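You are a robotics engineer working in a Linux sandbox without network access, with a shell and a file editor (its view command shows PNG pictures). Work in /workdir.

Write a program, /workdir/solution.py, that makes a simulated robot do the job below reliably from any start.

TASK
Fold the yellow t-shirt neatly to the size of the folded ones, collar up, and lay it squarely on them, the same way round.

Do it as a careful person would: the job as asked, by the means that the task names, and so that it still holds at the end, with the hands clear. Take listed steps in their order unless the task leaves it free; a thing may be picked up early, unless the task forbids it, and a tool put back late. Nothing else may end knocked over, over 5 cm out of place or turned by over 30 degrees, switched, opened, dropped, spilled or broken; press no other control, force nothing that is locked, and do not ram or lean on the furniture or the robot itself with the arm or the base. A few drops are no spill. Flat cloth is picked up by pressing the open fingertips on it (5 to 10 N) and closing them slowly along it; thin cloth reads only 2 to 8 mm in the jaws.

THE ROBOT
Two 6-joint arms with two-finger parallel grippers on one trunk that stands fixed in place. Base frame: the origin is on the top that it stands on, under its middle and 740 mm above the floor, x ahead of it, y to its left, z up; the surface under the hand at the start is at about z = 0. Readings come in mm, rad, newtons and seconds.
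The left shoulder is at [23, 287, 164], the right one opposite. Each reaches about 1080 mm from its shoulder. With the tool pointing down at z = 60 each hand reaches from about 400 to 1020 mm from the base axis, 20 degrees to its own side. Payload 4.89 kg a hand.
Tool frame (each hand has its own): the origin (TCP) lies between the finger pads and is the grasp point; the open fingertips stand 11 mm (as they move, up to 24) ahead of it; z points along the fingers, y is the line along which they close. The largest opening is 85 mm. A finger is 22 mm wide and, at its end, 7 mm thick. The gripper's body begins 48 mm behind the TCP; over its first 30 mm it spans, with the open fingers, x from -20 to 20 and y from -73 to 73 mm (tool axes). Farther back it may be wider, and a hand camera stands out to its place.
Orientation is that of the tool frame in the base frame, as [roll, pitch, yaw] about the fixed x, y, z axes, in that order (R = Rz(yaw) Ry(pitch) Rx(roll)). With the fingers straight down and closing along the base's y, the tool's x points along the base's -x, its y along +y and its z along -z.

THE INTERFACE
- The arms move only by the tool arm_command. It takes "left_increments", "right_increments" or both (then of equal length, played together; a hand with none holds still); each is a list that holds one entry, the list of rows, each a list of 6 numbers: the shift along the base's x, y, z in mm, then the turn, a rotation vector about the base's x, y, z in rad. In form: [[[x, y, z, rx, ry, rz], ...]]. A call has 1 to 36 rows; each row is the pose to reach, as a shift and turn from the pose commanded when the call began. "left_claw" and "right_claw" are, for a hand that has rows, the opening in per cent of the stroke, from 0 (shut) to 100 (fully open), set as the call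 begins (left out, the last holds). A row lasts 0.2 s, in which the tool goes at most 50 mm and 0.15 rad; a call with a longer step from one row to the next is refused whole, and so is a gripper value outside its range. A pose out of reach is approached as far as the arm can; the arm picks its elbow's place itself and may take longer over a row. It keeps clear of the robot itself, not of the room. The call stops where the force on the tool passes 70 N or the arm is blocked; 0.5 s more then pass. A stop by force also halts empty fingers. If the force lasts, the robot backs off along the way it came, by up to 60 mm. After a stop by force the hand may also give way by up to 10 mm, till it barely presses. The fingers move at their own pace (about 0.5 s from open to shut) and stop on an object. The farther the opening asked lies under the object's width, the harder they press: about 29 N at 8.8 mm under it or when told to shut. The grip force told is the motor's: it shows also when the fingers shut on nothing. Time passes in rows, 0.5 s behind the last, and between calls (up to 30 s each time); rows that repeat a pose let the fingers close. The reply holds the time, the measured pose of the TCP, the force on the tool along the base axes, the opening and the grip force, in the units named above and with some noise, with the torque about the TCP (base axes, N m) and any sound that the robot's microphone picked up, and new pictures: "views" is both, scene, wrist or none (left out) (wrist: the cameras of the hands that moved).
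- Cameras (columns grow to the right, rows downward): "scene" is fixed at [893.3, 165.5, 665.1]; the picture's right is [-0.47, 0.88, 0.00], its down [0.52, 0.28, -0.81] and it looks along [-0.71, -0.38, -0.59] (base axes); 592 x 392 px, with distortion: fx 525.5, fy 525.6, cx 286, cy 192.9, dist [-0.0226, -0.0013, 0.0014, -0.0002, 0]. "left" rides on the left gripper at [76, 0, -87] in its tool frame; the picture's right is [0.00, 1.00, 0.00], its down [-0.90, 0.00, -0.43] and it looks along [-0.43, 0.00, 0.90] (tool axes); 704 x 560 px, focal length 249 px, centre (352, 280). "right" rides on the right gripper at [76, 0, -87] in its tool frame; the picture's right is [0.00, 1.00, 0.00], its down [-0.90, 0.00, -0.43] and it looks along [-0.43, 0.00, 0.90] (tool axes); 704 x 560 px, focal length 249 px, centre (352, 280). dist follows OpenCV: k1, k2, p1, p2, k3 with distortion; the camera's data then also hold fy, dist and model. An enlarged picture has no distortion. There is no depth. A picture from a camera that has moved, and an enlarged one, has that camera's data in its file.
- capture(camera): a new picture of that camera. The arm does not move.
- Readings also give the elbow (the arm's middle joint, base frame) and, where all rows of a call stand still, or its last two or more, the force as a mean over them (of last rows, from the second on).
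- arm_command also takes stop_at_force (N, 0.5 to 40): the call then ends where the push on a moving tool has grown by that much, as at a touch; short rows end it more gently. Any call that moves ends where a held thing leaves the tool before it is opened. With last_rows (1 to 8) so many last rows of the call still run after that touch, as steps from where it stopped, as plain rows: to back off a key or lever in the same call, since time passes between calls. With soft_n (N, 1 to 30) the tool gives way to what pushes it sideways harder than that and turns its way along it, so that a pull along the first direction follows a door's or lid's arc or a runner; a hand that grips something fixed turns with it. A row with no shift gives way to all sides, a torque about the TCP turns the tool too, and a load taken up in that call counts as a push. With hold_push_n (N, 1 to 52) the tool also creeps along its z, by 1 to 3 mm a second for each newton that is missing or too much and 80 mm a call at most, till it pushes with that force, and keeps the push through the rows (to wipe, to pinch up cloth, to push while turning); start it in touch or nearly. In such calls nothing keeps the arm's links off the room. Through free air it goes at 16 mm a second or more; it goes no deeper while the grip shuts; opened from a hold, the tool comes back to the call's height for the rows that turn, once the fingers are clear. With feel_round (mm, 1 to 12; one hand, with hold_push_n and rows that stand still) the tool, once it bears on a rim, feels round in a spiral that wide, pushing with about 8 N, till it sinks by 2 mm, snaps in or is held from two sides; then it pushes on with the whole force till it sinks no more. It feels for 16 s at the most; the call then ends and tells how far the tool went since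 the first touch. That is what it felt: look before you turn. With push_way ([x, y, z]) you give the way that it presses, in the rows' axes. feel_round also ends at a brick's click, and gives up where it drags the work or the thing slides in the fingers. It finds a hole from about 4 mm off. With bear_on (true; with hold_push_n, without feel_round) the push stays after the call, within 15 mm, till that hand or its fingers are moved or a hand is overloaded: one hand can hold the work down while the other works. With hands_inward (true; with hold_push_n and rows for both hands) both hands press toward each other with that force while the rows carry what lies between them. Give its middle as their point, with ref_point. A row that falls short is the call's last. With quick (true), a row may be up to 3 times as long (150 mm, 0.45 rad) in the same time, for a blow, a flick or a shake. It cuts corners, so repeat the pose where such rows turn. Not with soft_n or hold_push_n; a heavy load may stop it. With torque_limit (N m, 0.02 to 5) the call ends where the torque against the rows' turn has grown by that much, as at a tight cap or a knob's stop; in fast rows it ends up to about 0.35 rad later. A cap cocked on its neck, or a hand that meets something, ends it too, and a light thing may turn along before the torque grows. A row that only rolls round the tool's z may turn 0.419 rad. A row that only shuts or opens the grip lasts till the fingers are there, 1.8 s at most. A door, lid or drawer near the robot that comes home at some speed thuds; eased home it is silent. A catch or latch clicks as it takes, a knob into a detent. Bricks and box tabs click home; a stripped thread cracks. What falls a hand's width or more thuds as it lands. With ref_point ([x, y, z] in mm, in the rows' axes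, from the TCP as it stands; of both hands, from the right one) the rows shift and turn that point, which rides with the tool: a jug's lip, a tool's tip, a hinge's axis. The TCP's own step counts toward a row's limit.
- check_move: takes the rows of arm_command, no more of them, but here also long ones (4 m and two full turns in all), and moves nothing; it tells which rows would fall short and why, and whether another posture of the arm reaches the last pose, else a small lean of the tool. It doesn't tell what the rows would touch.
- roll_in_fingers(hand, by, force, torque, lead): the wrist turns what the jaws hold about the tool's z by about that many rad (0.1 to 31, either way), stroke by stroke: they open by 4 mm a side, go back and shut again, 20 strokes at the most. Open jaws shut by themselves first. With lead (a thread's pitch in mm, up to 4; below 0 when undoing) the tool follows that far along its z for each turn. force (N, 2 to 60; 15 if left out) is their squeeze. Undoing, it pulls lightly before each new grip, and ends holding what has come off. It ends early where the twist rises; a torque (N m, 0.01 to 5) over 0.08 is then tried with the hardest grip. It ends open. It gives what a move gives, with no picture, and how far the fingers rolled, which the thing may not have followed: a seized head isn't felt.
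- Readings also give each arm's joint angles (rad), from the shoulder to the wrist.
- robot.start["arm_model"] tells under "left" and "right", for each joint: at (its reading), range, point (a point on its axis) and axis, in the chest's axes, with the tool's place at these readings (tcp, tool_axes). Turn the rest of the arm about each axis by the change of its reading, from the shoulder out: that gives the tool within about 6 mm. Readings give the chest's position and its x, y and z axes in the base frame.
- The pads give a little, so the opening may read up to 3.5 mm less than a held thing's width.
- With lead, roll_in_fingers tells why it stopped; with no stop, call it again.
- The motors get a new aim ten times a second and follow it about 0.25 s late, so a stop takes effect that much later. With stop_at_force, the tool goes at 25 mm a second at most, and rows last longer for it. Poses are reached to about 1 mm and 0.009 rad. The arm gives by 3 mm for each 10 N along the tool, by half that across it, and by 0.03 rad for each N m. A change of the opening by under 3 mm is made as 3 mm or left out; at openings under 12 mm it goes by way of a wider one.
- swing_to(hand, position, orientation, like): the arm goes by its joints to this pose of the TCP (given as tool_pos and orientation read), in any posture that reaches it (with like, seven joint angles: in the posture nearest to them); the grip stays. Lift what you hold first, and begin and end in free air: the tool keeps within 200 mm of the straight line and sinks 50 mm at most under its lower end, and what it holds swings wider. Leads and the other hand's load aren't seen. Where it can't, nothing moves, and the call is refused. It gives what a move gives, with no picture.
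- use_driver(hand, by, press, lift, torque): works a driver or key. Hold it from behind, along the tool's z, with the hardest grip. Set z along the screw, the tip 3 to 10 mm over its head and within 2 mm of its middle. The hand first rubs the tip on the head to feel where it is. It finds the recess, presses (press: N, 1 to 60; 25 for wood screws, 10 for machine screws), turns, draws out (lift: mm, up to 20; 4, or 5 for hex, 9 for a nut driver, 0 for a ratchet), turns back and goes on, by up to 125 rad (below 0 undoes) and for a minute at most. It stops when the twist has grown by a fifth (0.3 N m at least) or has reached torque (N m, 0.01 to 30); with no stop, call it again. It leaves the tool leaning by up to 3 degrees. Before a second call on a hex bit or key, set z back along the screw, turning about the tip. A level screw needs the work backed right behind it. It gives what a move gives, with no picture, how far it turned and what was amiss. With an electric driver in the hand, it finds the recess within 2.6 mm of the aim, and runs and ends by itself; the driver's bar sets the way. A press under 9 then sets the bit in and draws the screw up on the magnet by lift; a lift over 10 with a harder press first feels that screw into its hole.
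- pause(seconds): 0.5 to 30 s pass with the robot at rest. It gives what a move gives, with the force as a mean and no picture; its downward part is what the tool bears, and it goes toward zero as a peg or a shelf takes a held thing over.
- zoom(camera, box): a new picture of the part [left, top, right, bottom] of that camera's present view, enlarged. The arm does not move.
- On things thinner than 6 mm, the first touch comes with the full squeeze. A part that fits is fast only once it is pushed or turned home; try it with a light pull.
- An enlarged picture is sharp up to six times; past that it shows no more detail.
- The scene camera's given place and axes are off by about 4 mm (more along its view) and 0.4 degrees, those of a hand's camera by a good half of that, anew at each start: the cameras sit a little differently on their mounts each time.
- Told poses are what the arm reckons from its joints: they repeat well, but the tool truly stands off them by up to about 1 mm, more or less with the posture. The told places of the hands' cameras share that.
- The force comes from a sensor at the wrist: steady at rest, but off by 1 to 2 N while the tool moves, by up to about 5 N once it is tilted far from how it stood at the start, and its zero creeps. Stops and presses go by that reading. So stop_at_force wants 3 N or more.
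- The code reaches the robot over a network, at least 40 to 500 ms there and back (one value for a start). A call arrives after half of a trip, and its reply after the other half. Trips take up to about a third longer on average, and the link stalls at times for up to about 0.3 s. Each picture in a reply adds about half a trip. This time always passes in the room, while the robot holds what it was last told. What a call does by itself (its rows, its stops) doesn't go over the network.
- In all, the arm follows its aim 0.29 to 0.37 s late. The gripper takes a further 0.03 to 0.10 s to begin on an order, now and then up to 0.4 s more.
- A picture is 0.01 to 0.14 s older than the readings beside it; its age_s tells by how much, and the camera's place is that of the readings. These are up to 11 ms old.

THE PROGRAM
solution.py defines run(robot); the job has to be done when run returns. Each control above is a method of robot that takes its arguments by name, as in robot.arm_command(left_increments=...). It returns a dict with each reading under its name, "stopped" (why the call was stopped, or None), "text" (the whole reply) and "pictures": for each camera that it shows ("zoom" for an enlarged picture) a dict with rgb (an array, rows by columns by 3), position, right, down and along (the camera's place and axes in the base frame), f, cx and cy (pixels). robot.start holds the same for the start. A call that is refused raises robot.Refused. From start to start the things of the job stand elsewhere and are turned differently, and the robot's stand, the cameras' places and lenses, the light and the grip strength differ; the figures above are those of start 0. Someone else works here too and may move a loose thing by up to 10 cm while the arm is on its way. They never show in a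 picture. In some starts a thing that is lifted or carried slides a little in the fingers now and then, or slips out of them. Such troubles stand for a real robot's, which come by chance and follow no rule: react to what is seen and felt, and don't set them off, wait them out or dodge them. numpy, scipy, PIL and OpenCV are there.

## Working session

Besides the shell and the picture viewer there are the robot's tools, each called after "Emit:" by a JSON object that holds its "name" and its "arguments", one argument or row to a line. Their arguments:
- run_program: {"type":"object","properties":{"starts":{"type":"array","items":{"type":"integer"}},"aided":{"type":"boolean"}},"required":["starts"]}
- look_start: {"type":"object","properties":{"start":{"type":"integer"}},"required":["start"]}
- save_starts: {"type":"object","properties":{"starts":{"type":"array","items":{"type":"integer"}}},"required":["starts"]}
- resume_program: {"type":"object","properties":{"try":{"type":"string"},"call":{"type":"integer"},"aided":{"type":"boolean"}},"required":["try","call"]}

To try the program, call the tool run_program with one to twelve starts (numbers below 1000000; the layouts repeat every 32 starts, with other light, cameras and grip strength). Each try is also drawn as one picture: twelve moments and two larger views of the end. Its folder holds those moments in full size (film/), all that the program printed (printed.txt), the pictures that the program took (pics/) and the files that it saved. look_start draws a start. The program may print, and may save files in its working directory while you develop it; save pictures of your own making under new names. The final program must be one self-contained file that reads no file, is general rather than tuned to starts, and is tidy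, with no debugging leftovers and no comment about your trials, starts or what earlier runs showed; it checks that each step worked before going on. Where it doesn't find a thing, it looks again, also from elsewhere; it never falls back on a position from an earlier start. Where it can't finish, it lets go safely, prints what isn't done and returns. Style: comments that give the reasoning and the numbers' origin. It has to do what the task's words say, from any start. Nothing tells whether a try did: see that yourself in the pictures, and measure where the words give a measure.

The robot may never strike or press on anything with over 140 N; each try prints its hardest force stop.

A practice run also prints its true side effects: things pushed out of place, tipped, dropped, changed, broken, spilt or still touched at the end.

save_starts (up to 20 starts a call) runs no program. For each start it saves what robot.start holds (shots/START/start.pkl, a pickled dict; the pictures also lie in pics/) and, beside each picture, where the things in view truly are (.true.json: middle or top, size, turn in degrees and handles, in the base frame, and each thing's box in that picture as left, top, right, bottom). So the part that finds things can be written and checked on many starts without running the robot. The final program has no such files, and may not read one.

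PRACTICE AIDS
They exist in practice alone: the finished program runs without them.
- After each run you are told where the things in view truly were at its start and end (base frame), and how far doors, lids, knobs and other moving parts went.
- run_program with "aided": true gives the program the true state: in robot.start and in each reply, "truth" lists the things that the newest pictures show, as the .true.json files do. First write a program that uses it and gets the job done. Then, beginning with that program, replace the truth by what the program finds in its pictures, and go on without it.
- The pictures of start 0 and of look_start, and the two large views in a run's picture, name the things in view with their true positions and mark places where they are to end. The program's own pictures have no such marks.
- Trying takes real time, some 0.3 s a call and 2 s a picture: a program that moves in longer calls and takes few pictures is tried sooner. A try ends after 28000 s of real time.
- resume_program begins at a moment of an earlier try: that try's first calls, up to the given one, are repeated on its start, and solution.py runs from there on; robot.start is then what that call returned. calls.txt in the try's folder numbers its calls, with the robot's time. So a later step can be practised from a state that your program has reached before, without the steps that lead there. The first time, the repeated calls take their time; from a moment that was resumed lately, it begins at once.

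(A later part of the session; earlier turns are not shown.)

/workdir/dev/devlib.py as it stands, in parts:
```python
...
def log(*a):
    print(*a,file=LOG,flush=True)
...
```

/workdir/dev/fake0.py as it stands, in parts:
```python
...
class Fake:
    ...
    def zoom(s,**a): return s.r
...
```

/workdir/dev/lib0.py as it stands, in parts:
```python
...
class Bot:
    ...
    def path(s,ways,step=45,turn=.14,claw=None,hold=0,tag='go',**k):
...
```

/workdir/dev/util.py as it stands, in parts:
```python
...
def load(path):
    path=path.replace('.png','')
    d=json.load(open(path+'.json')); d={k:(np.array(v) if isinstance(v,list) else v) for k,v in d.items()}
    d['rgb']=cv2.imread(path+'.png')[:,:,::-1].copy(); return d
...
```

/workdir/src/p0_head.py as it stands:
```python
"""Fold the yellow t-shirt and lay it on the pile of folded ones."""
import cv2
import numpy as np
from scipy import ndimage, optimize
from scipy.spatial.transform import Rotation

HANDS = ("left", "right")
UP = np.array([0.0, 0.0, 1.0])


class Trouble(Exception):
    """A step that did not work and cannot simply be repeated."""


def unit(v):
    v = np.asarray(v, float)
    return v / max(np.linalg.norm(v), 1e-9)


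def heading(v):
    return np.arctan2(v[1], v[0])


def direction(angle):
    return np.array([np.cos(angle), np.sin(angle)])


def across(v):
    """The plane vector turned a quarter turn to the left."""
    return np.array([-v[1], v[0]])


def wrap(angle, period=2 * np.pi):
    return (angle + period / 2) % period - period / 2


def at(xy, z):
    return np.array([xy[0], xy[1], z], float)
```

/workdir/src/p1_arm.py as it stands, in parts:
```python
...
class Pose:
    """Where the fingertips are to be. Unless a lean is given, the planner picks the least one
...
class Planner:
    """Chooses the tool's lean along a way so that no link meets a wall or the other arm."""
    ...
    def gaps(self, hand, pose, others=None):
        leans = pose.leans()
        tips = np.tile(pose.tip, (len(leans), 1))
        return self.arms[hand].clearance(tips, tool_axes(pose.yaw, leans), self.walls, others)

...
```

View /workdir/tmp/a.png

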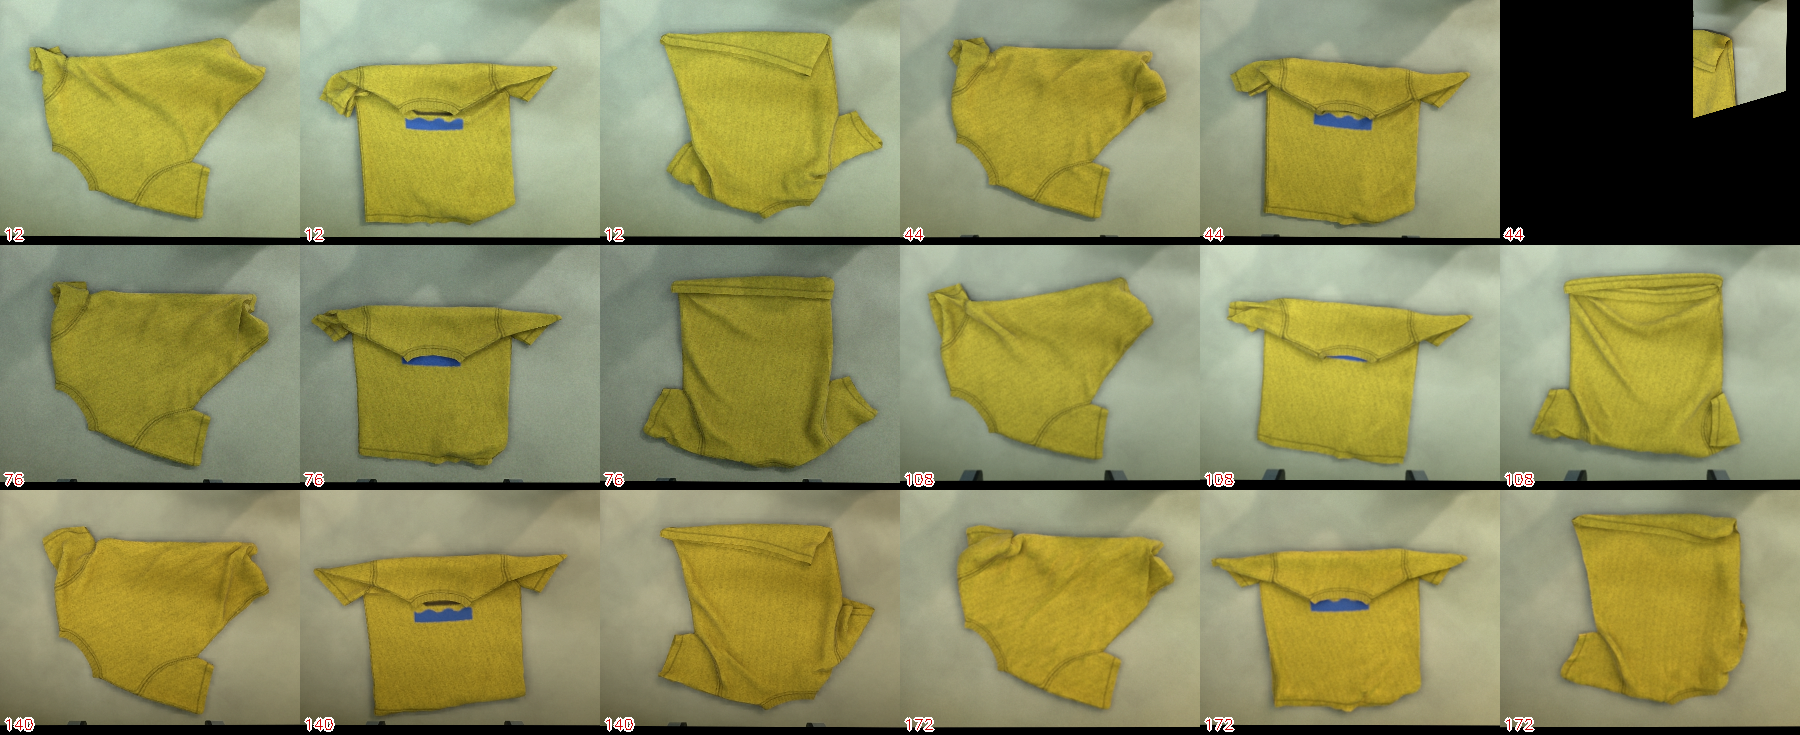

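```bash
cd /workdir; for k in 166 70 6; do grep -v TRUTH runs/009_start$k/log.txt | cut -c1-230 | sed -e "s/'left_claw': [0-9.]*, //" | head -24; done
```

```text
variant 166 (40, 'fast', 1, 0)
  #1 arm_com 16r {'right_claw': 47.1} real 14/14 t 4.0 | l [138, 112, 26] F[-1.3, -0.1, 2.1] o40.0 | r [274, -58, 26] F[-1.6, -0.6, 6.0] o40.3 
  #2 arm_com 2r {'right_claw': 0.0} real 49/64 t 5.4 | l [138, 111, 27] F[-0.3, -0.8, 6.2] o3.6 | r [273, -57, 28] F[-1.8, 1.1, 9.7] o3.1 
  #3 arm_com 16r {} real 83/147 t 9.3 | l [560, 356, 430] F[0.3, -2.6, -0.4] o3.6 | r [561, -16, 430] F[-0.8, 1.8, -0.9] o2.9 
  #4 arm_com 11r {'stop_at_force': 3, 'views': 'scene'} real 28/174 t 11.0 | l [561, 369, 431] F[-0.4, -3.5, -0.2] o3.6 | r [561, -29, 431] F[-0.6, 3.9, 0.0] o3.1 stopped in row 4 (left hand): the force on the tool changed by as m
span 397.7281096558895
  #5 arm_com 14r {} real 50/225 t 14.5 | l [260, 362, 42] F[0.1, -4.4, 0.2] o3.6 | r [260, -25, 43] F[0.2, 2.8, -0.1] o2.9 
  #6 arm_com 1r {'right_claw': 58.8} real 19/243 t 15.8 | l [261, 363, 43] F[-0.3, -1.0, 0.2] o49.7 | r [260, -26, 43] F[-0.3, 0.1, 0.0] o50.4 
  #7 arm_com 14r {'views': 'wrist', 'right_claw': 58.8} real 18/262 t 19.3 | l [455, 170, 493] F[-0.9, 0.0, -0.1] o49.7 | r [480, -280, 354] F[-0.8, -0.4, -0.4] o50.4 
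  #8 zoom 0r {'camera': 'left', 'box': [176, 30, 528, 310]} real 1/263 t None 
  #9 arm_com 12r {'right_claw': 47.1} real 9/272 t 22.7 | l [561, 264, 25] F[-0.6, -1.2, 0.9] o40.0 | r [234, -30, 25] F[-0.1, -0.5, 2.4] o40.3 
  #10 arm_com 2r {'right_claw': 0.0} real 90/362 t 28.6 | l [561, 264, 26] F[-1.1, -0.9, 4.2] o3.6 | r [235, -30, 26] F[0.6, 0.8, 5.1] o3.6 
  #11 arm_com 14r {} real 51/413 t 32.1 | l [560, 381, 392] F[-0.4, -0.4, -0.9] o3.6 | r [560, -40, 392] F[-1.2, 0.1, -1.1] o3.1 
  #12 arm_com 11r {'stop_at_force': 3, 'views': 'scene'} real 24/438 t 33.9 | l [560, 401, 392] F[0.0, -1.8, -0.1] o3.6 | r [560, -61, 393] F[-0.3, 1.8, -0.3] o3.1 stopped in row 5 (right hand): the force on the tool changed by as
span 461.92486037717674
  #13 arm_com 14r {} real 51/488 t 37.5 | l [300, 397, 43] F[-0.3, -1.6, 0.2] o3.6 | r [299, -57, 42] F[-0.1, 1.1, 0.2] o3.1 
  #14 arm_com 1r {'right_claw': 58.8} real 19/508 t 38.8 | l [300, 397, 43] F[0.0, -0.8, 0.3] o50.4 | r [300, -58, 42] F[-0.3, -0.4, 0.4] o50.4 
  #15 arm_com 14r {'views': 'wrist', 'right_claw': 58.8} real 17/525 t 43.2 | l [454, 170, 493] F[0.0, -0.2, -0.5] o50.4 | r [480, -279, 354] F[-0.4, 0.1, -0.4] o50.4 
  #16 zoom 0r {'camera': 'left', 'box': [176, 30, 528, 310]} real 2/526 t None 
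  #17 arm_com 12r {'right_claw': 47.1} real 25/551 t 47.4 | l [548, 296, 26] F[0.2, 0.3, 2.6] o40.3 | r [537, 44, 25] F[-0.9, 0.3, 1.6] o40.3 
  #18 arm_com 2r {'right_claw': 0.0} real 103/654 t 53.2 | l [548, 296, 27] F[-2.1, -1.4, 7.7] o4.4 | r [538, 44, 26] F[-1.0, 1.0, 3.9] o3.1 
  #19 arm_com 12r {} real 40/694 t 56.3 | l [559, 275, 461] F[0.9, -1.0, -0.6] o3.9 | r [559, 64, 462] F[-0.7, -0.2, -1.1] o3.1 
  #20 arm_com 11r {'stop_at_force': 3, 'views': 'scene'} real 21/715 t 58.4 | l [560, 301, 463] F[0.2, -2.6, -0.3] o3.9 | r [560, 40, 462] F[-0.2, 2.3, -0.1] o3.1 stopped in row 6 (right hand): the force on the tool changed by as 
span 261.37808528060725
variant 70 (30, 'press', 1, 0)
  #1 arm_com 16r {'right_claw': 35.3} real 15/15 t 4.1 | l [138, 112, 28] F[-1.0, 0.0, 2.7] o30.0 | r [274, -57, 27] F[-0.7, -0.4, 4.9] o30.0 
  #2 arm_com 2r {'hold_push_n': 7} real 31/47 t 5.5 | l [138, 112, 27] F[-0.9, 0.8, 4.9] o30.0 | r [274, -58, 27] F[-0.8, -0.2, 6.6] o30.0 
  #3 arm_com 2r {'hold_push_n': 7, 'right_claw': 0.0} real 128/175 t 11.6 | l [138, 111, 28] F[0.6, -0.2, 7.4] o4.5 | r [274, -57, 28] F[-1.1, 0.5, 6.7] o3.6 
  #4 arm_com 16r {} real 66/241 t 15.8 | l [560, 356, 431] F[-0.6, -0.4, -0.6] o3.9 | r [560, -16, 431] F[0.5, 1.0, -0.6] o3.3 
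  #5 arm_com 11r {'stop_at_force': 3, 'views': 'scene'} real 23/264 t 17.7 | l [560, 373, 432] F[-0.5, -2.1, -0.2] o3.9 | r [559, -32, 432] F[0.1, 1.7, 0.0] o3.6 stopped in row 5 (left hand): the force on the tool changed by as mu
span 405.24923101596545
  #6 arm_com 14r {} real 47/311 t 21.5 | l [263, 365, 43] F[0.3, -1.4, 0.4] o3.9 | r [260, -30, 42] F[0.5, 2.1, -0.2] o3.3 
  #7 arm_com 1r {'right_claw': 58.8} real 16/327 t 23.1 | l [263, 366, 43] F[0.3, 0.5, 0.2] o50.1 | r [260, -30, 42] F[0.7, -0.1, 0.7] o50.4 
  #8 arm_com 14r {'views': 'wrist', 'right_claw': 58.8} real 21/348 t 27.0 | l [455, 170, 493] F[-0.6, 0.5, -1.2] o50.1 | r [480, -280, 354] F[-0.1, 0.5, -0.3] o50.4 
  #9 zoom 0r {'camera': 'left', 'box': [176, 30, 528, 310]} real 2/350 t None 
  #10 arm_com 12r {'right_claw': 35.3} real 10/360 t 31.0 | l [572, 257, 27] F[-0.5, 0.0, 1.1] o30.0 | r [255, -14, 27] F[-0.4, -0.5, 1.8] o30.3 
  #11 arm_com 2r {'hold_push_n': 7} real 20/380 t 32.3 | l [573, 257, 26] F[-1.3, 0.6, 6.7] o30.3 | r [256, -14, 26] F[-0.8, -1.5, 7.2] o30.9 
  #12 arm_com 2r {'hold_push_n': 7, 'right_claw': 0.0} real 115/495 t 38.4 | l [572, 256, 26] F[0.5, -0.2, 6.7] o2.7 | r [256, -14, 27] F[0.5, 0.3, 7.2] o3.9 
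  #13 arm_com 14r {} real 74/568 t 42.2 | l [560, 380, 391] F[-0.5, -0.7, -0.7] o2.1 | r [559, -40, 391] F[-0.1, 0.5, -0.5] o3.6 
  #14 arm_com 11r {'stop_at_force': 3, 'views': 'scene'} real 33/602 t 44.6 | l [560, 408, 392] F[-0.1, -2.6, -0.4] o2.4 | r [560, -68, 392] F[-0.1, 2.5, -0.2] o3.6 stopped in row 7 (left hand): the force on the tool changed by as
span 475.7800712990303
  #15 arm_com 14r {} real 46/648 t 48.5 | l [300, 404, 42] F[0.4, -1.3, 0.4] o2.1 | r [299, -64, 42] F[1.0, 1.9, -0.3] o3.6 
  #16 arm_com 1r {'right_claw': 58.8} real 17/665 t 50.0 | l [300, 404, 42] F[0.6, 0.4, 0.6] o50.4 | r [299, -64, 42] F[0.7, -0.2, 0.0] o50.4 
  #17 arm_com 14r {'views': 'wrist', 'right_claw': 58.8} real 17/682 t 53.8 | l [454, 170, 493] F[-0.1, 0.3, -0.6] o50.4 | r [480, -280, 354] F[0.9, 1.3, -0.2] o50.4 
  #18 zoom 0r {'camera': 'left', 'box': [176, 30, 528, 310]} real 1/683 t None 
  #19 arm_com 12r {'right_claw': 35.3} real 8/691 t 57.7 | l [546, 281, 27] F[0.2, -0.1, 0.7] o30.3 | r [516, 21, 26] F[0.1, 0.0, 0.5] o30.3 
  #20 arm_com 2r {'hold_push_n': 7} real 15/707 t 59.0 | l [546, 280, 26] F[-1.2, 0.4, 5.0] o30.9 | r [516, 22, 25] F[-0.9, -0.7, 8.5] o30.9 
  #21 arm_com 2r {'hold_push_n': 7, 'right_claw': 0.0} real 82/789 t 65.2 | l [547, 280, 26] F[-0.7, -1.1, 7.3] o4.8 | r [517, 22, 26] F[0.6, 0.4, 8.5] o4.5 
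variant 6 (30, 'slow', 1, 0)
  #1 arm_com 16r {'right_claw': 35.3} real 14/14 t 4.0 | l [138, 112, 27] F[0.3, 1.3, 3.0] o30.0 | r [273, -58, 28] F[-1.2, -0.4, 5.5] o30.0 
  #2 arm_com 1r {'hold_push_n': 7, 'right_claw': 0.0} real 42/56 t 5.3 | l [138, 112, 28] F[0.4, 0.8, 6.1] o2.3 | r [274, -58, 28] F[-1.2, 1.1, 6.8] o3.3 
  #3 arm_com 16r {} real 78/135 t 9.3 | l [560, 356, 432] F[0.2, -0.7, -0.6] o2.3 | r [560, -15, 432] F[-0.5, 0.5, -0.7] o2.6 
  #4 arm_com 11r {'stop_at_force': 3, 'views': 'scene'} real 29/164 t 11.4 | l [559, 380, 433] F[0.4, -1.9, -0.4] o2.3 | r [560, -42, 433] F[-0.3, 2.8, -0.1] o2.6 stopped in row 6 (right hand): the force on the tool changed by as 
span 422.07402228007373
  #5 arm_com 14r {} real 44/208 t 15.1 | l [267, 374, 46] F[0.0, -2.2, -0.2] o2.3 | r [260, -36, 42] F[-0.1, 2.5, 0.1] o2.6 
  #6 arm_com 1r {'right_claw': 58.8} real 14/222 t 16.4 | l [267, 375, 46] F[-0.4, 0.5, -0.1] o50.5 | r [260, -36, 42] F[0.0, 0.0, -0.2] o50.2 
  #7 arm_com 14r {'views': 'wrist', 'right_claw': 58.8} real 6/229 t 20.2 | l [454, 170, 493] F[0.4, 1.0, 0.7] o50.5 | r [481, -281, 354] F[-0.4, 0.0, 0.3] o50.2 
  #8 zoom 0r {'camera': 'left', 'box': [176, 30, 528, 310]} real 2/230 t None 
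  #9 arm_com 12r {'right_claw': 35.3} real 9/240 t 23.9 | l [557, 255, 27] F[0.8, -0.1, 1.3] o30.4 | r [240, 1, 27] F[-0.8, -0.1, 2.3] o30.0 
  #10 arm_com 1r {'hold_push_n': 7, 'right_claw': 0.0} real 84/324 t 29.6 | l [557, 255, 27] F[0.7, -0.2, 7.0] o2.3 | r [241, 1, 27] F[-0.4, 1.1, 8.0] o3.3 
  #11 arm_com 14r {} real 55/378 t 33.2 | l [560, 380, 391] F[0.8, -0.2, -0.7] o2.3 | r [560, -40, 391] F[-0.3, -0.2, -0.3] o2.6 
  #12 arm_com 11r {'stop_at_force': 3, 'views': 'scene'} real 24/403 t 35.4 | l [560, 405, 392] F[0.3, -2.2, -0.2] o2.6 | r [560, -66, 392] F[0.0, 2.2, -0.4] o2.6 stopped in row 6 (right hand): the force on the tool changed by as 
span 470.7841765178138
  #13 arm_com 14r {} real 49/451 t 39.0 | l [300, 402, 42] F[0.7, -1.5, 0.0] o2.3 | r [299, -62, 42] F[-0.1, 1.8, 0.0] o2.6 
  #14 arm_com 1r {'right_claw': 58.8} real 18/469 t 40.3 | l [300, 402, 42] F[1.0, 0.5, -0.1] o50.2 | r [300, -62, 42] F[-0.1, -0.2, 0.0] o50.2 
  #15 arm_com 14r {'views': 'wrist', 'right_claw': 58.8} real 9/478 t 43.9 | l [454, 170, 494] F[-0.1, 0.9, 0.3] o50.2 | r [481, -280, 354] F[-0.5, -0.3, 0.0] o50.2 
  #16 zoom 0r {'camera': 'left', 'box': [176, 30, 528, 310]} real 1/479 t None 
  #17 arm_com 12r {'right_claw': 35.3} real 9/488 t 47.4 | l [512, 254, 28] F[0.2, 1.3, 3.6] o30.4 | r [545, 20, 27] F[-0.7, 0.0, 1.1] o30.0 
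  #18 arm_com 1r {'hold_push_n': 7, 'right_claw': 0.0} real 113/601 t 53.1 | l [513, 253, 28] F[-0.5, -0.5, 7.3] o3.6 | r [545, 21, 26] F[-0.9, -0.2, 6.8] o2.6 
  #19 arm_com 12r {} real 46/647 t 56.3 | l [560, 276, 462] F[0.1, -0.1, -1.4] o3.3 | r [559, 64, 461] F[-0.5, -0.2, -0.4] o2.6 
  #20 arm_com 11r {'stop_at_force': 3, 'views': 'scene'} real 20/667 t 58.1 | l [559, 294, 462] F[0.2, -2.0, -0.4] o3.6 | r [560, 46, 462] F[-0.2, 2.5, 0.1] o2.6 stopped in row 5 (right hand): the force on the tool changed by as m
span 248.12507660042908
```

```bash
cd /workdir; cat > src/p2_see.py <<'E'
# ---------------------------------------------------------------- seeing

CELL = 2.0  # mm for each pixel of a top view
CORNER = np.array([-120.0, -900.0])  # the top view covers all of the table that a hand can reach
GRID = CORNER + CELL * np.stack(np.meshgrid(np.arange(460), np.arange(900), indexing="ij"), -1)


def project(picture, points):
    """Pixels of points in the base frame; NaN for those that the camera cannot show."""
    rays = np.asarray(points, float) - picture["position"]
    depth = rays @ picture["along"]
    depth = np.where(depth > 1, depth, np.nan)
    x, y = rays @ picture["right"] / depth, rays @ picture["down"] / depth
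    if picture.get("dist") is not None:
        k1, k2, p1, p2, k3 = picture["dist"]
        r2 = np.where(x * x + y * y < 1.5, x * x + y * y, np.nan)
        gain = 1 + r2 * (k1 + r2 * (k2 + r2 * k3))
        x, y = (x * gain + 2 * p1 * x * y + p2 * (r2 + 2 * x * x),
                y * gain + 2 * p2 * x * y + p1 * (r2 + 2 * y * y))
    return np.stack([picture["cx"] + picture["f"] * x,
                     picture["cy"] + picture.get("fy", picture["f"]) * y], -1)


def top_view(picture, height):
    """The picture as seen straight from above, true to scale at this height, and where it is valid."""
    pixels = project(picture, np.concatenate([GRID, np.full(GRID.shape[:2] + (1,), height)], -1))
    pixels = np.nan_to_num(pixels, nan=-9.0).astype(np.float32)
    rgb = cv2.GaussianBlur(np.asarray(picture["rgb"], np.float32), (0, 0), 0.7)
    seen = (pixels >= 0).all(-1) & (pixels <= np.array(rgb.shape[1::-1]) - 1).all(-1)
    return cv2.remap(rgb, pixels[..., 0], pixels[..., 1], cv2.INTER_LINEAR), seen


def sample(image, points):
    cells = (np.asarray(points, float) - CORNER) / CELL
    flat = ndimage.map_coordinates(image, cells.reshape(-1, 2).T, order=1, mode="nearest")
    return flat.reshape(cells.shape[:-1])


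def largest(mask):
    labels, count = ndimage.label(ndimage.binary_opening(mask))
    if not count:
        return np.zeros_like(mask)
    return ndimage.binary_fill_holes(labels == np.bincount(labels[labels > 0]).argmax())


def yellow(rgb):
    """The shirt has under half as much blue as green; table tops have 0.65 and more, and
    brown wood is told apart by its red."""
    red, green, blue = np.moveaxis(rgb, -1, 0)
    return (blue < 0.55 * (green + 3)) & (green > 15) & (red < 1.45 * green) & (red > 0.8 * green)


class Frame:
    """A place and direction on the table: v runs along `down`, u across it."""

    def __init__(self, origin, angle):
        self.origin, self.angle = np.asarray(origin, float), float(angle)
        self.down = direction(angle)
        self.side = across(self.down)

    def place(self, uv):
        return self.origin + np.asarray(uv, float) @ np.array([self.side, self.down])

    def local(self, xy):
        return (np.asarray(xy, float) - self.origin) @ np.array([self.side, self.down]).T


class Shape:
    """A silhouette on the table."""

    def __init__(self, mask):
        self.mask = mask
        self.area = mask.sum() * CELL ** 2
        self.points = GRID[mask]
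        self.centre = self.points.mean(0)
        contours, _ = cv2.findContours(mask.astype(np.uint8), cv2.RETR_EXTERNAL, cv2.CHAIN_APPROX_NONE)
        self.outline = CORNER + CELL * max(contours, key=len)[:, 0, ::-1]
        inside, outside = ndimage.distance_transform_edt(mask), ndimage.distance_transform_edt(~mask)
        self.depth = ndimage.gaussian_filter(CELL * np.where(mask, inside - 0.5, 0.5 - outside), 0.8)

    def farthest(self, way):
        """The tip of the outline in a direction."""
        reach = self.outline @ unit(way)
        return self.outline[reach > reach.max() - 1.5].mean(0)


# The top edge of the shirt from the middle of the neck outward, in mm: u across, v down from
# the neck points. The back of the neck dips between them, then the shoulder slopes away.
NECKLINE = np.array([[0, 15], [20, 13], [38, 7], [51, 0], [62, 9], [72, 15], [142, 48]], float)


def neckline(reach):
    u = np.arange(-reach, reach + 1, 5.0)
    return np.c_[u, np.interp(np.abs(u), *NECKLINE.T)]


def fit_collar(shape):
    """The frame in which the top edge of the shirt best follows the outline, and the miss in mm."""
    line = neckline(135)
    anchors = shape.outline[::2]
    angles = np.radians(np.arange(0, 360, 4))
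    turned = np.stack([Frame((0, 0), angle).place(line[::2] - NECKLINE[0]) for angle in angles])
    costs = np.minimum(np.abs(sample(shape.depth, anchors[:, None, None] + turned)), 12).mean(-1)
    # The cloth has to lie below the line, not above it.
    costs += 12 * (sample(shape.depth, anchors[:, None] + 30 * direction(angles).T) < 0)
    fits = []
    for _ in range(6):
        i, k = np.unravel_index(costs.argmin(), costs.shape)
        costs[np.linalg.norm(anchors - anchors[i], axis=1) < 30] = np.inf
        guess = np.r_[anchors[i] - NECKLINE[0, 1] * direction(angles[k]), angles[k]]
        fit = optimize.least_squares(lambda p: sample(shape.depth, Frame(p[:2], p[2]).place(line)),
                                     guess, loss="soft_l1", x_scale=(1, 1, 0.01), diff_step=None)
        fits.append((np.abs(fit.fun).mean(), Frame(fit.x[:2], fit.x[2])))
    miss, frame = min(fits, key=lambda fit: fit[0])
    return frame, miss


E
cat > dev/t_collar.py <<'E'
import sys,time; sys.path.insert(0,'dev')
from util import *
exec(open('src/p0_head.py').read()+open('src/p2_see.py').read())
im=np.full((560,1200,3),255,np.uint8)
for d in sorted(glob.glob('runs/009_start*')):
    row=[]
    for i,p in enumerate(sorted(glob.glob(d+'/pics/*zoom.png'))):
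        c=load(p); t=time.time(); rgb,seen=top_view(c,4); s=Shape(largest(yellow(rgb)&seen)); f,m=fit_collar(s)
        row.append(f'{m:.1f} a{s.area/1e3:.0f} t{time.time()-t:.1f}')
        if i==0:
            for q in f.local(s.outline): cv2.circle(im,(int(600+2*q[0]),int(30+2*q[1])),0,(0,0,0),-1)
            tr=[json.loads(l.split(' ',5)[5]) for l in open(d+'/log.txt') if 'TRUTH' in l][2]
            row.append(str(f.local(tr['neck'][:2]).round())+str(f.local(np.array(tr['own_corners'])[2:,:2]).round().tolist()))
    print(d[-8:],row)
for q in neckline(140): cv2.circle(im,(int(600+2*q[0]),int(30+2*q[1])),2,(0,0,255),-1)
for u in range(-300,300,50):
    for v in range(0,260,50): cv2.drawMarker(im,(600+2*u,30+2*v),(255,0,0),0,6)
cv2.imwrite('tmp/a.png',im)
E
python3 dev/t_collar.py
```

```text
start102 ['2.7 a107 t0.2', '[-1. 21.][[-234.0, 118.0], [222.0, 128.0]]', '5.5 a96 t0.2', '4.5 a48 t0.2']
start108 ['1.0 a104 t0.2', '[-4.  9.][[-245.0, 113.0], [210.0, 109.0]]', '6.8 a99 t0.2', '4.4 a115 t0.2']
_start12 ['1.1 a105 t0.2', '[ 3. 14.][[-235.0, 120.0], [195.0, 83.0]]', '5.0 a104 t0.2', '3.7 a113 t0.2']
start134 ['4.4 a108 t0.2', '[130.  50.][[-123.0, 37.0], [294.0, 230.0]]', '5.6 a99 t0.2', '4.0 a100 t0.2']
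start140 ['1.1 a107 t0.2', '[-1. 14.][[-240.0, 117.0], [215.0, 91.0]]', '6.4 a103 t0.2', '3.7 a115 t0.2']
start166 ['1.2 a115 t0.2', '[-2. 10.][[-242.0, 102.0], [231.0, 103.0]]', '5.8 a100 t0.2', '2.6 a117 t0.2']
start172 ['1.3 a104 t0.1', '[-5. 16.][[-245.0, 121.0], [192.0, 117.0]]', '4.2 a103 t0.2', '4.8 a114 t0.2']
_start38 ['3.9 a109 t0.2', '[-120.   40.][[-320.0, 190.0], [119.0, 54.0]]', '6.0 a102 t0.2', '4.3 a110 t0.1']
_start44 ['1.2 a103 t0.1', '[-3. 16.][[-239.0, 123.0], [186.0, 107.0]]', '4.8 a103 t0.2', '12.1 a13 t0.1']
9_start6 ['4.4 a105 t0.2', '[-9. 27.][[-237.0, 124.0], [203.0, 133.0]]', '5.6 a100 t0.2', '2.2 a106 t0.2']
_start70 ['0.6 a116 t0.1', '[-2. 15.][[-240.0, 109.0], [210.0, 122.0]]', '6.8 a99 t0.1', '4.7 a119 t0.2']
_start76 ['1.1 a107 t0.1', '[-3. 13.][[-239.0, 121.0], [194.0, 110.0]]', '5.2 a102 t0.1', '4.2 a124 t0.1']
```

View /workdir/tmp/a.png

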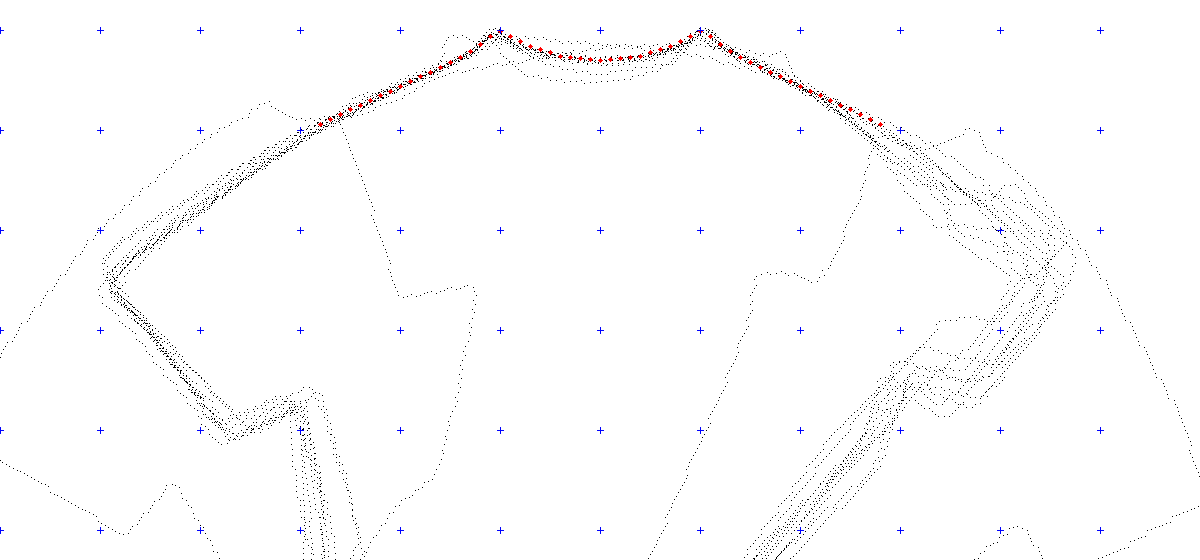

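```bash
cd /workdir; cat > dev/layouts.py <<'E'
import json,pickle,numpy as np
EDGE={k:560 for k in range(32)}; EDGE.update({k:510 for k in (1,3,4,5,8,11,16,17,23,24,25,28,31)}); EDGE.update({14:460,20:460})
SIDE={}
for w,ks in ((525,(0,7,8,9,13,15,19,21,24,26,28,29)),(575,(1,4,11,17,25,31)),(625,(2,10,14,18,22,27)),(675,(3,)),(725,(20,30)),(775,(5,16)),(876,(23,))):
    for k in ks: SIDE[k]=w
def things(k):
    th={}
    for c in ('scene','left','right'):
        for t in json.load(open(f'/workdir/shots/{k}/pics/000_{c}.true.json'))['things']: th[t['name']]=t
    return th
def start(k): return pickle.load(open(f'/workdir/shots/{k}/start.pkl','rb'))
def room(k):
    k%=32
    if k in (6,12): return dict(walls=np.array([[-2000,-520],[730,2000.]]),table=np.array([[-65,-520],[730,2000.]]))
    return dict(walls=np.array([[EDGE[k]-795,-2000],[2000.,SIDE[k]]]),table=np.array([[EDGE[k]-795,-2000],[EDGE[k],SIDE[k]]],float))
if __name__=='__main__':
    for k in range(32):
        th=things(k); t=th.get('folded teal t-shirt'); y=th['yellow t-shirt']
        print(k,EDGE[k],SIDE.get(k),t and {a:b for a,b in t.items() if a in('centre','middle','yaw','turn','yaw_deg')},y['centre'][:2])
    print(t)
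E
python3 dev/layouts.py
```

```text
0 560 525 {'centre': [279.0, 293.0, 31.0], 'yaw': 122.0} [361.0, -59.0]
1 510 575 {'centre': [338.0, 373.0, 31.0], 'yaw': 104.0} [243.0, 7.0]
2 560 625 {'centre': [298.0, 342.0, 31.0], 'yaw': 60.0} [324.0, 113.0]
3 510 675 {'centre': [274.0, 549.0, 31.0], 'yaw': 87.0} [270.0, 99.0]
4 510 575 None [236.0, -14.0]
5 510 775 {'centre': [285.0, 553.0, 31.0], 'yaw': 99.0} [253.0, 236.0]
6 560 None {'centre': [256.0, -247.0, 31.0], 'yaw': -121.0} [217.0, 48.0]
7 560 525 {'centre': [412.0, 228.0, 31.0], 'yaw': 98.0} [360.0, -27.0]
8 510 525 {'centre': [287.0, 251.0, 31.0], 'yaw': 85.0} [299.0, -2.0]
9 560 525 None [309.0, -103.0]
10 560 625 {'centre': [323.0, 428.0, 31.0], 'yaw': 61.0} [306.0, 118.0]
11 510 575 None [215.0, 62.0]
12 560 None None [203.0, 63.0]
13 560 525 {'centre': [372.0, 292.0, 31.0], 'yaw': 96.0} [302.0, -30.0]
14 460 625 {'centre': [307.0, 479.0, 31.0], 'yaw': 101.0} [189.0, 26.0]
15 560 525 {'centre': [300.0, 351.0, 31.0], 'yaw': 101.0} [370.0, -73.0]
16 510 775 {'centre': [313.0, 523.0, 31.0], 'yaw': 61.0} [277.0, 262.0]
17 510 575 {'centre': [281.0, 324.0, 31.0], 'yaw': 102.0} [350.0, -7.0]
18 560 625 {'centre': [321.0, 408.0, 31.0], 'yaw': 108.0} [296.0, 27.0]
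19 560 525 {'centre': [371.0, 338.0, 31.0], 'yaw': 80.0} [310.0, -84.0]
20 460 725 {'centre': [244.0, 601.0, 31.0], 'yaw': 94.0} [195.0, 136.0]
21 560 525 {'centre': [317.0, 385.0, 31.0], 'yaw': 95.0} [284.0, 16.0]
22 560 625 {'centre': [313.0, 344.0, 31.0], 'yaw': 94.0} [299.0, 90.0]
23 510 876 {'centre': [238.0, 646.0, 31.0], 'yaw': 61.0} [283.0, 368.0]
24 510 525 {'centre': [365.0, 287.0, 31.0], 'yaw': 92.0} [211.0, -81.0]
25 510 575 {'centre': [336.0, 285.0, 31.0], 'yaw': 71.0} [328.0, 47.0]
26 560 525 {'centre': [282.0, 238.0, 31.0], 'yaw': 67.0} [318.0, -45.0]
27 560 625 {'centre': [284.0, 334.0, 31.0], 'yaw': 74.0} [263.0, 100.0]
28 510 525 {'centre': [352.0, 281.0, 31.0], 'yaw': 95.0} [242.0, 11.0]
29 560 525 {'centre': [306.0, 251.0, 31.0], 'yaw': 101.0} [301.0, 23.0]
30 560 725 {'centre': [354.0, 528.0, 31.0], 'yaw': 66.0} [298.0, 194.0]
31 510 575 {'centre': [289.0, 305.0, 31.0], 'yaw': 117.0} [240.0, 70.0]
{'name': 'folded teal t-shirt', 'centre': [289.0, 305.0, 31.0], 'size': [189.0, 229.0, 21.0], 'yaw': 117.0, 'tilt': 0, 'foot_top_z': [21.0, 42.0]}
```

```bash
cd /workdir; cat >> dev/layouts.py <<'E'
def pile(k):
    k%=32
    for j in (k,k+32,k+64,k+96):
        try: t=things(j).get('folded teal t-shirt')
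        except FileNotFoundError: continue
        if t: return np.array(t['centre'][:2]),np.radians(t['yaw']+90)
E
cat > dev/feas.py <<'E'
import sys,time; sys.path.insert(0,'dev')
from layouts import *
exec(open('src/p0_head.py').read()+open('src/p1_arm.py').read()+open('src/p2_see.py').read())
import functools
def setup(k):
    P=Planner(start(k)); P.walls=room(k)['walls']
    @functools.lru_cache(None)
    def g(h,x,y,z,yaw,level):
        return max(P.gaps(h,Pose([x*20,y*20,z*20+2],np.radians(yaw*15+o),'level' if level else None)).max() for o in (0,180))
    def gap(h,p,z,ang,level=False): return g(h,round(p[0]/20),round(p[1]/20),round(z/20),round(np.degrees(ang)/15)%12,level)
    return P,gap
def pair(gap,F,A,B,closing):
    best=-999
    for ha,hb in (HANDS,HANDS[::-1]):
        pa,pb=F.place(A[0][:2]),F.place(B[0][:2])
        d=unit(pa-pb)*(1 if ha=='left' else -1)
        if d[1]<-0.3: continue
        best=max(best,min(gap(h,F.place(p[:2]),p[2],closing-np.pi/2,len(p)>3) for h,W in((ha,A),(hb,B)) for p in W))
    return best
def score(gap,F):
    m=lambda W:[(-p[0],)+tuple(p[1:]) for p in W]
    lay=[(130,410,430),(130,230,215),(130,55,10)]
    out=[pair(gap,F,lay,m(lay),F.angle)]
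    S=[(215,150,0,1),(95,150,90),(-25,150,15)]; Hm=[(140,385,0,1),(95,385,40),(50,385,15)]
    out+=[pair(gap,F,S,Hm,F.angle+np.pi/2),pair(gap,F,m(S),m(Hm),F.angle+np.pi/2)]
    X=[(75,392,0,1),(75,230,150),(75,66,20)]
    out.append(pair(gap,F,X,m(X),F.angle))
    return out
OUT=np.array([[0,0],[54,0],[142,48],[246,124],[187,203],[153,300],[153,405],[0,405]],float); OUT=np.r_[OUT,OUT*[-1,1]]
OUT=np.r_[OUT,(OUT[:-1]+OUT[1:])/2]
if __name__=='__main__':
  for k in map(int,sys.argv[1:]):
    t=time.time(); P,gap=setup(k); R=room(k); pc,pa=pile(k); PF=Frame(pc,pa); res={}
    for th in range(0,360,15):
        for x in range(200,520,20):
            for y in range(-400,420,20):
                F=Frame(np.array([x,y])-202*direction(np.radians(th)),np.radians(th)); Q=F.place(OUT)
                if (Q.max(0)>R['table'][1]+[5,-20]).any() or (Q.min(0)<R['table'][0]+20).any(): continue
                if (np.abs(PF.local(Q))-[95,115]).max(1).min()<25: continue
                if min(np.linalg.norm(Q-c,axis=1).min()-r for c,r in(((60,420),90),((60,-420),90),((0,0),70)))<0: continue
                s=score(gap,F)
                if min(s)>res.get(th,(-99,))[0]: res[th]=(min(s),x,y,s)
    print(k,EDGE[k],SIDE.get(k),pc,f'{time.time()-t:.0f}s',' '.join(f'{th}:{r[0]:.0f}({r[1]},{r[2]})' for th,r in res.items() if r[0]>0),flush=True)
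E
python3 -c "
import sys; sys.path.insert(0,'dev')
from layouts import *
print([(k,pile(k)) for k in (4,9,11,12)])"
(python3 dev/feas.py 0 8 14 20 > tmp/f1.txt &  python3 dev/feas.py 26 7 25 6 > tmp/f2.txt; wait); cat tmp/f1.txt tmp/f2.txt
```

```text
[(4, None), (9, (array([276., 277.]), np.float64(3.5779249665883754))), (11, (array([303., 441.]), np.float64(3.2812189937493397))), (12, None)]
0 560 525 [279. 293.] 41s 0:42(320,-160) 15:38(320,-140) 30:38(280,-140) 45:37(300,-240) 60:42(280,-200) 75:42(240,-180) 90:42(280,-60) 105:30(300,-180) 120:24(300,-140) 135:42(320,-340) 150:42(280,-260) 165:42(300,-200) 180:42(320,-180) 195:39(340,-80) 210:39(360,-100) 225:42(320,-120) 240:42(300,-120) 255:33(300,-180) 270:33(300,-140) 285:39(340,-100) 300:42(300,-240) 315:42(240,-180) 330:42(260,-120) 345:42(280,-140)
8 510 525 [287. 251.] 16s 0:39(300,-160) 15:26(240,-160) 30:24(260,-160) 45:10(260,-200) 60:42(280,-200) 75:42(240,-180) 90:27(260,-120) 135:18(280,-260) 150:42(280,-260) 165:42(300,-200) 180:40(300,-180) 195:22(300,-180) 210:30(240,-140) 225:31(280,-100) 240:33(260,-120) 285:33(280,-100) 300:42(280,-240) 315:42(240,-180) 330:40(240,-140)
14 460 625 [307. 479.] 4s 0:28(260,-180) 60:30(200,-160) 75:49(220,-140) 150:39(260,-240) 165:32(240,-220) 210:30(240,-140) 285:44(220,120)
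20 460 725 [244. 601.] 6s 0:28(260,160) 60:30(200,-160) 75:49(220,-140) 150:39(260,-240) 165:32(240,-220) 195:32(240,220) 210:30(260,220) 225:0(220,-120) 285:49(220,140) 300:30(200,160)
26 560 525 [282. 238.] 34s 0:42(320,-160) 15:38(320,-140) 30:38(280,-140) 45:37(300,-240) 60:42(280,-200) 75:42(240,-180) 90:40(300,-120) 105:30(300,-180) 135:42(320,-340) 150:42(280,-260) 165:42(300,-200) 180:42(340,-200) 195:36(340,-180) 210:32(360,-160) 225:35(320,-220) 240:39(280,-120) 255:33(300,-180) 270:33(300,-140) 285:35(340,-160) 300:42(300,-240) 315:42(240,-180) 345:40(280,-160)
7 560 525 [412. 228.] 34s 0:42(320,-160) 15:38(320,-140) 30:38(280,-140) 45:37(300,-240) 60:42(280,-200) 75:42(240,-180) 90:40(300,-120) 105:30(300,-180) 120:10(300,-160) 135:42(320,-340) 150:42(280,-260) 165:42(300,-200) 180:42(320,-180) 195:37(340,-160) 210:31(360,-180) 225:42(320,-120) 240:42(300,-120) 255:33(300,-180) 270:33(300,-140) 285:35(340,-160) 300:42(300,-240) 315:42(240,-180) 330:33(300,-160) 345:42(280,-140)
25 510 575 [336. 285.] 18s 0:40(300,-60) 15:26(240,-160) 30:24(260,-160) 45:10(260,-200) 60:49(280,-200) 75:51(260,-140) 90:50(260,-80) 135:18(280,-260) 150:46(280,-260) 165:44(300,-200) 180:40(300,-180) 195:22(300,-180) 210:30(240,-140) 225:32(280,-100) 240:46(260,-60) 285:33(280,-100) 300:42(280,-240) 315:46(260,-160) 330:49(260,-120) 345:39(260,-80)
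6 560 None [ 256. -247.] 159s 0:37(300,160) 15:37(280,160) 30:37(240,140) 45:37(220,180) 60:37(280,220) 75:37(340,100) 90:37(340,140) 105:37(340,180) 120:37(280,120) 135:37(340,160) 150:37(360,120) 165:37(340,160) 180:37(300,160) 195:37(260,200) 210:37(260,240) 225:37(300,300) 240:37(320,340) 255:37(340,160) 270:37(300,120) 285:37(240,140) 300:37(280,200) 315:37(320,240) 330:37(280,140) 345:37(320,140)
```

```bash
cd /workdir; python3 - <<'E'
s=open('src/p2_see.py').read()
i=s.index('# The top edge of the shirt')
s=s[:i]+'''# The top edge of a flat shirt: the back of the neck dips by 15 mm between two points 102 mm
# apart, and the shoulders slope away by 26 degrees. Pleats narrow the neck and steepen the slopes.
NECK = np.array([51.0, 15.0, 0.48, 0.48])
NECK_SPREAD = np.array([8.0, 6.0, 0.15, 0.15])
PLEATED_NECK = np.array([41.0, 22.0, 0.65, 0.65])


def neckline(neck):
    """Points (u across, v down from the neck points) along both shoulders and the neck."""
    half, dip, *slopes = neck
    arc, out = np.linspace(-1, 1, 21), np.arange(5, 85, 5.0)
    shoulders = [np.c_[side * (half + out), np.minimum(0.35 * out, 4) + slope * out]
                 for side, slope in zip((-1, 1), slopes)]
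    return np.r_[np.c_[half * arc, dip * (1 - arc ** 2)], shoulders[0], shoulders[1]]


def fit_collar(shape):
    """The frame in which the top edge of the shirt best follows the outline, and the miss in mm."""
    def misses(p):
        return np.r_[sample(shape.depth, Frame(p[:2], p[2]).place(neckline(p[3:]))),
                     2 * (p[3:] - NECK) / NECK_SPREAD]

    anchors, angles, fits = shape.outline[::2], np.radians(np.arange(0, 360, 4)), []
    for neck in (NECK, PLEATED_NECK):
        turned = np.stack([Frame((0, 0), a).place(neckline(neck)[::2] - (0, neck[1])) for a in angles])
        costs = np.minimum(np.abs(sample(shape.depth, anchors[:, None, None] + turned)), 12).mean(-1)
        # The cloth has to lie below the line, not above it.
        costs += 12 * (sample(shape.depth, anchors[:, None] + 30 * direction(angles).T) < 0)
        for _ in range(4):
            i, k = np.unravel_index(costs.argmin(), costs.shape)
            costs[np.linalg.norm(anchors - anchors[i], axis=1) < 30] = np.inf
            guess = np.r_[anchors[i] - neck[1] * direction(angles[k]), angles[k], neck]
            fit = optimize.least_squares(misses, guess, x_scale=np.r_[1, 1, 0.01, NECK_SPREAD / 4],
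                                         max_nfev=25)
            fits.append((np.sqrt(np.mean(fit.fun ** 2)), Frame(fit.x[:2], fit.x[2])))
    miss, frame = min(fits, key=lambda fit: fit[0])
    return frame, miss


'''
open('src/p2_see.py','w').write(s)
s=open('dev/t_collar.py').read().replace('neckline(140)','neckline(NECK)')
open('dev/t_collar.py','w').write(s)
E
python3 dev/t_collar.py
```

```text
start102 ['1.0 a107 t0.4', '[-2. 19.][[-234.0, 118.0], [222.0, 125.0]]', '1.5 a96 t0.4', '1.3 a48 t0.3']
start108 ['0.8 a104 t0.3', '[-5.  9.][[-248.0, 107.0], [207.0, 114.0]]', '1.5 a99 t0.4', '1.7 a115 t0.3']
_start12 ['0.7 a105 t0.3', '[ 2. 14.][[-236.0, 118.0], [194.0, 84.0]]', '1.4 a104 t0.3', '1.7 a113 t0.4']
start134 ['1.4 a108 t0.4', '[-2. 24.][[-241.0, 109.0], [218.0, 127.0]]', '1.5 a99 t0.3', '1.6 a100 t0.3']
start140 ['0.8 a107 t0.3', '[-2. 14.][[-244.0, 112.0], [212.0, 97.0]]', '1.6 a103 t0.4', '1.2 a115 t0.3']
start166 ['0.6 a115 t0.3', '[-3.  9.][[-243.0, 101.0], [231.0, 101.0]]', '1.6 a100 t0.4', '0.9 a117 t0.4']
start172 ['0.5 a104 t0.4', '[-4. 14.][[-244.0, 119.0], [193.0, 116.0]]', '1.6 a103 t0.4', '1.3 a114 t0.3']
_start38 ['1.3 a109 t0.4', '[-5. 23.][[-242.0, 102.0], [217.0, 112.0]]', '1.8 a102 t0.3', '1.7 a110 t0.3']
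_start44 ['1.2 a103 t0.3', '[-3. 16.][[-238.0, 125.0], [187.0, 105.0]]', '1.5 a103 t0.3', '2.2 a13 t0.2']
9_start6 ['1.3 a105 t0.3', '[-6. 25.][[-238.0, 113.0], [202.0, 139.0]]', '1.3 a100 t0.4', '0.7 a106 t0.3']
_start70 ['0.6 a116 t0.3', '[-2. 15.][[-241.0, 108.0], [209.0, 124.0]]', '1.6 a99 t0.3', '1.5 a119 t0.3']
_start76 ['0.6 a107 t0.3', '[-4. 14.][[-241.0, 119.0], [192.0, 113.0]]', '1.8 a102 t0.3', '1.4 a124 t0.3']
```

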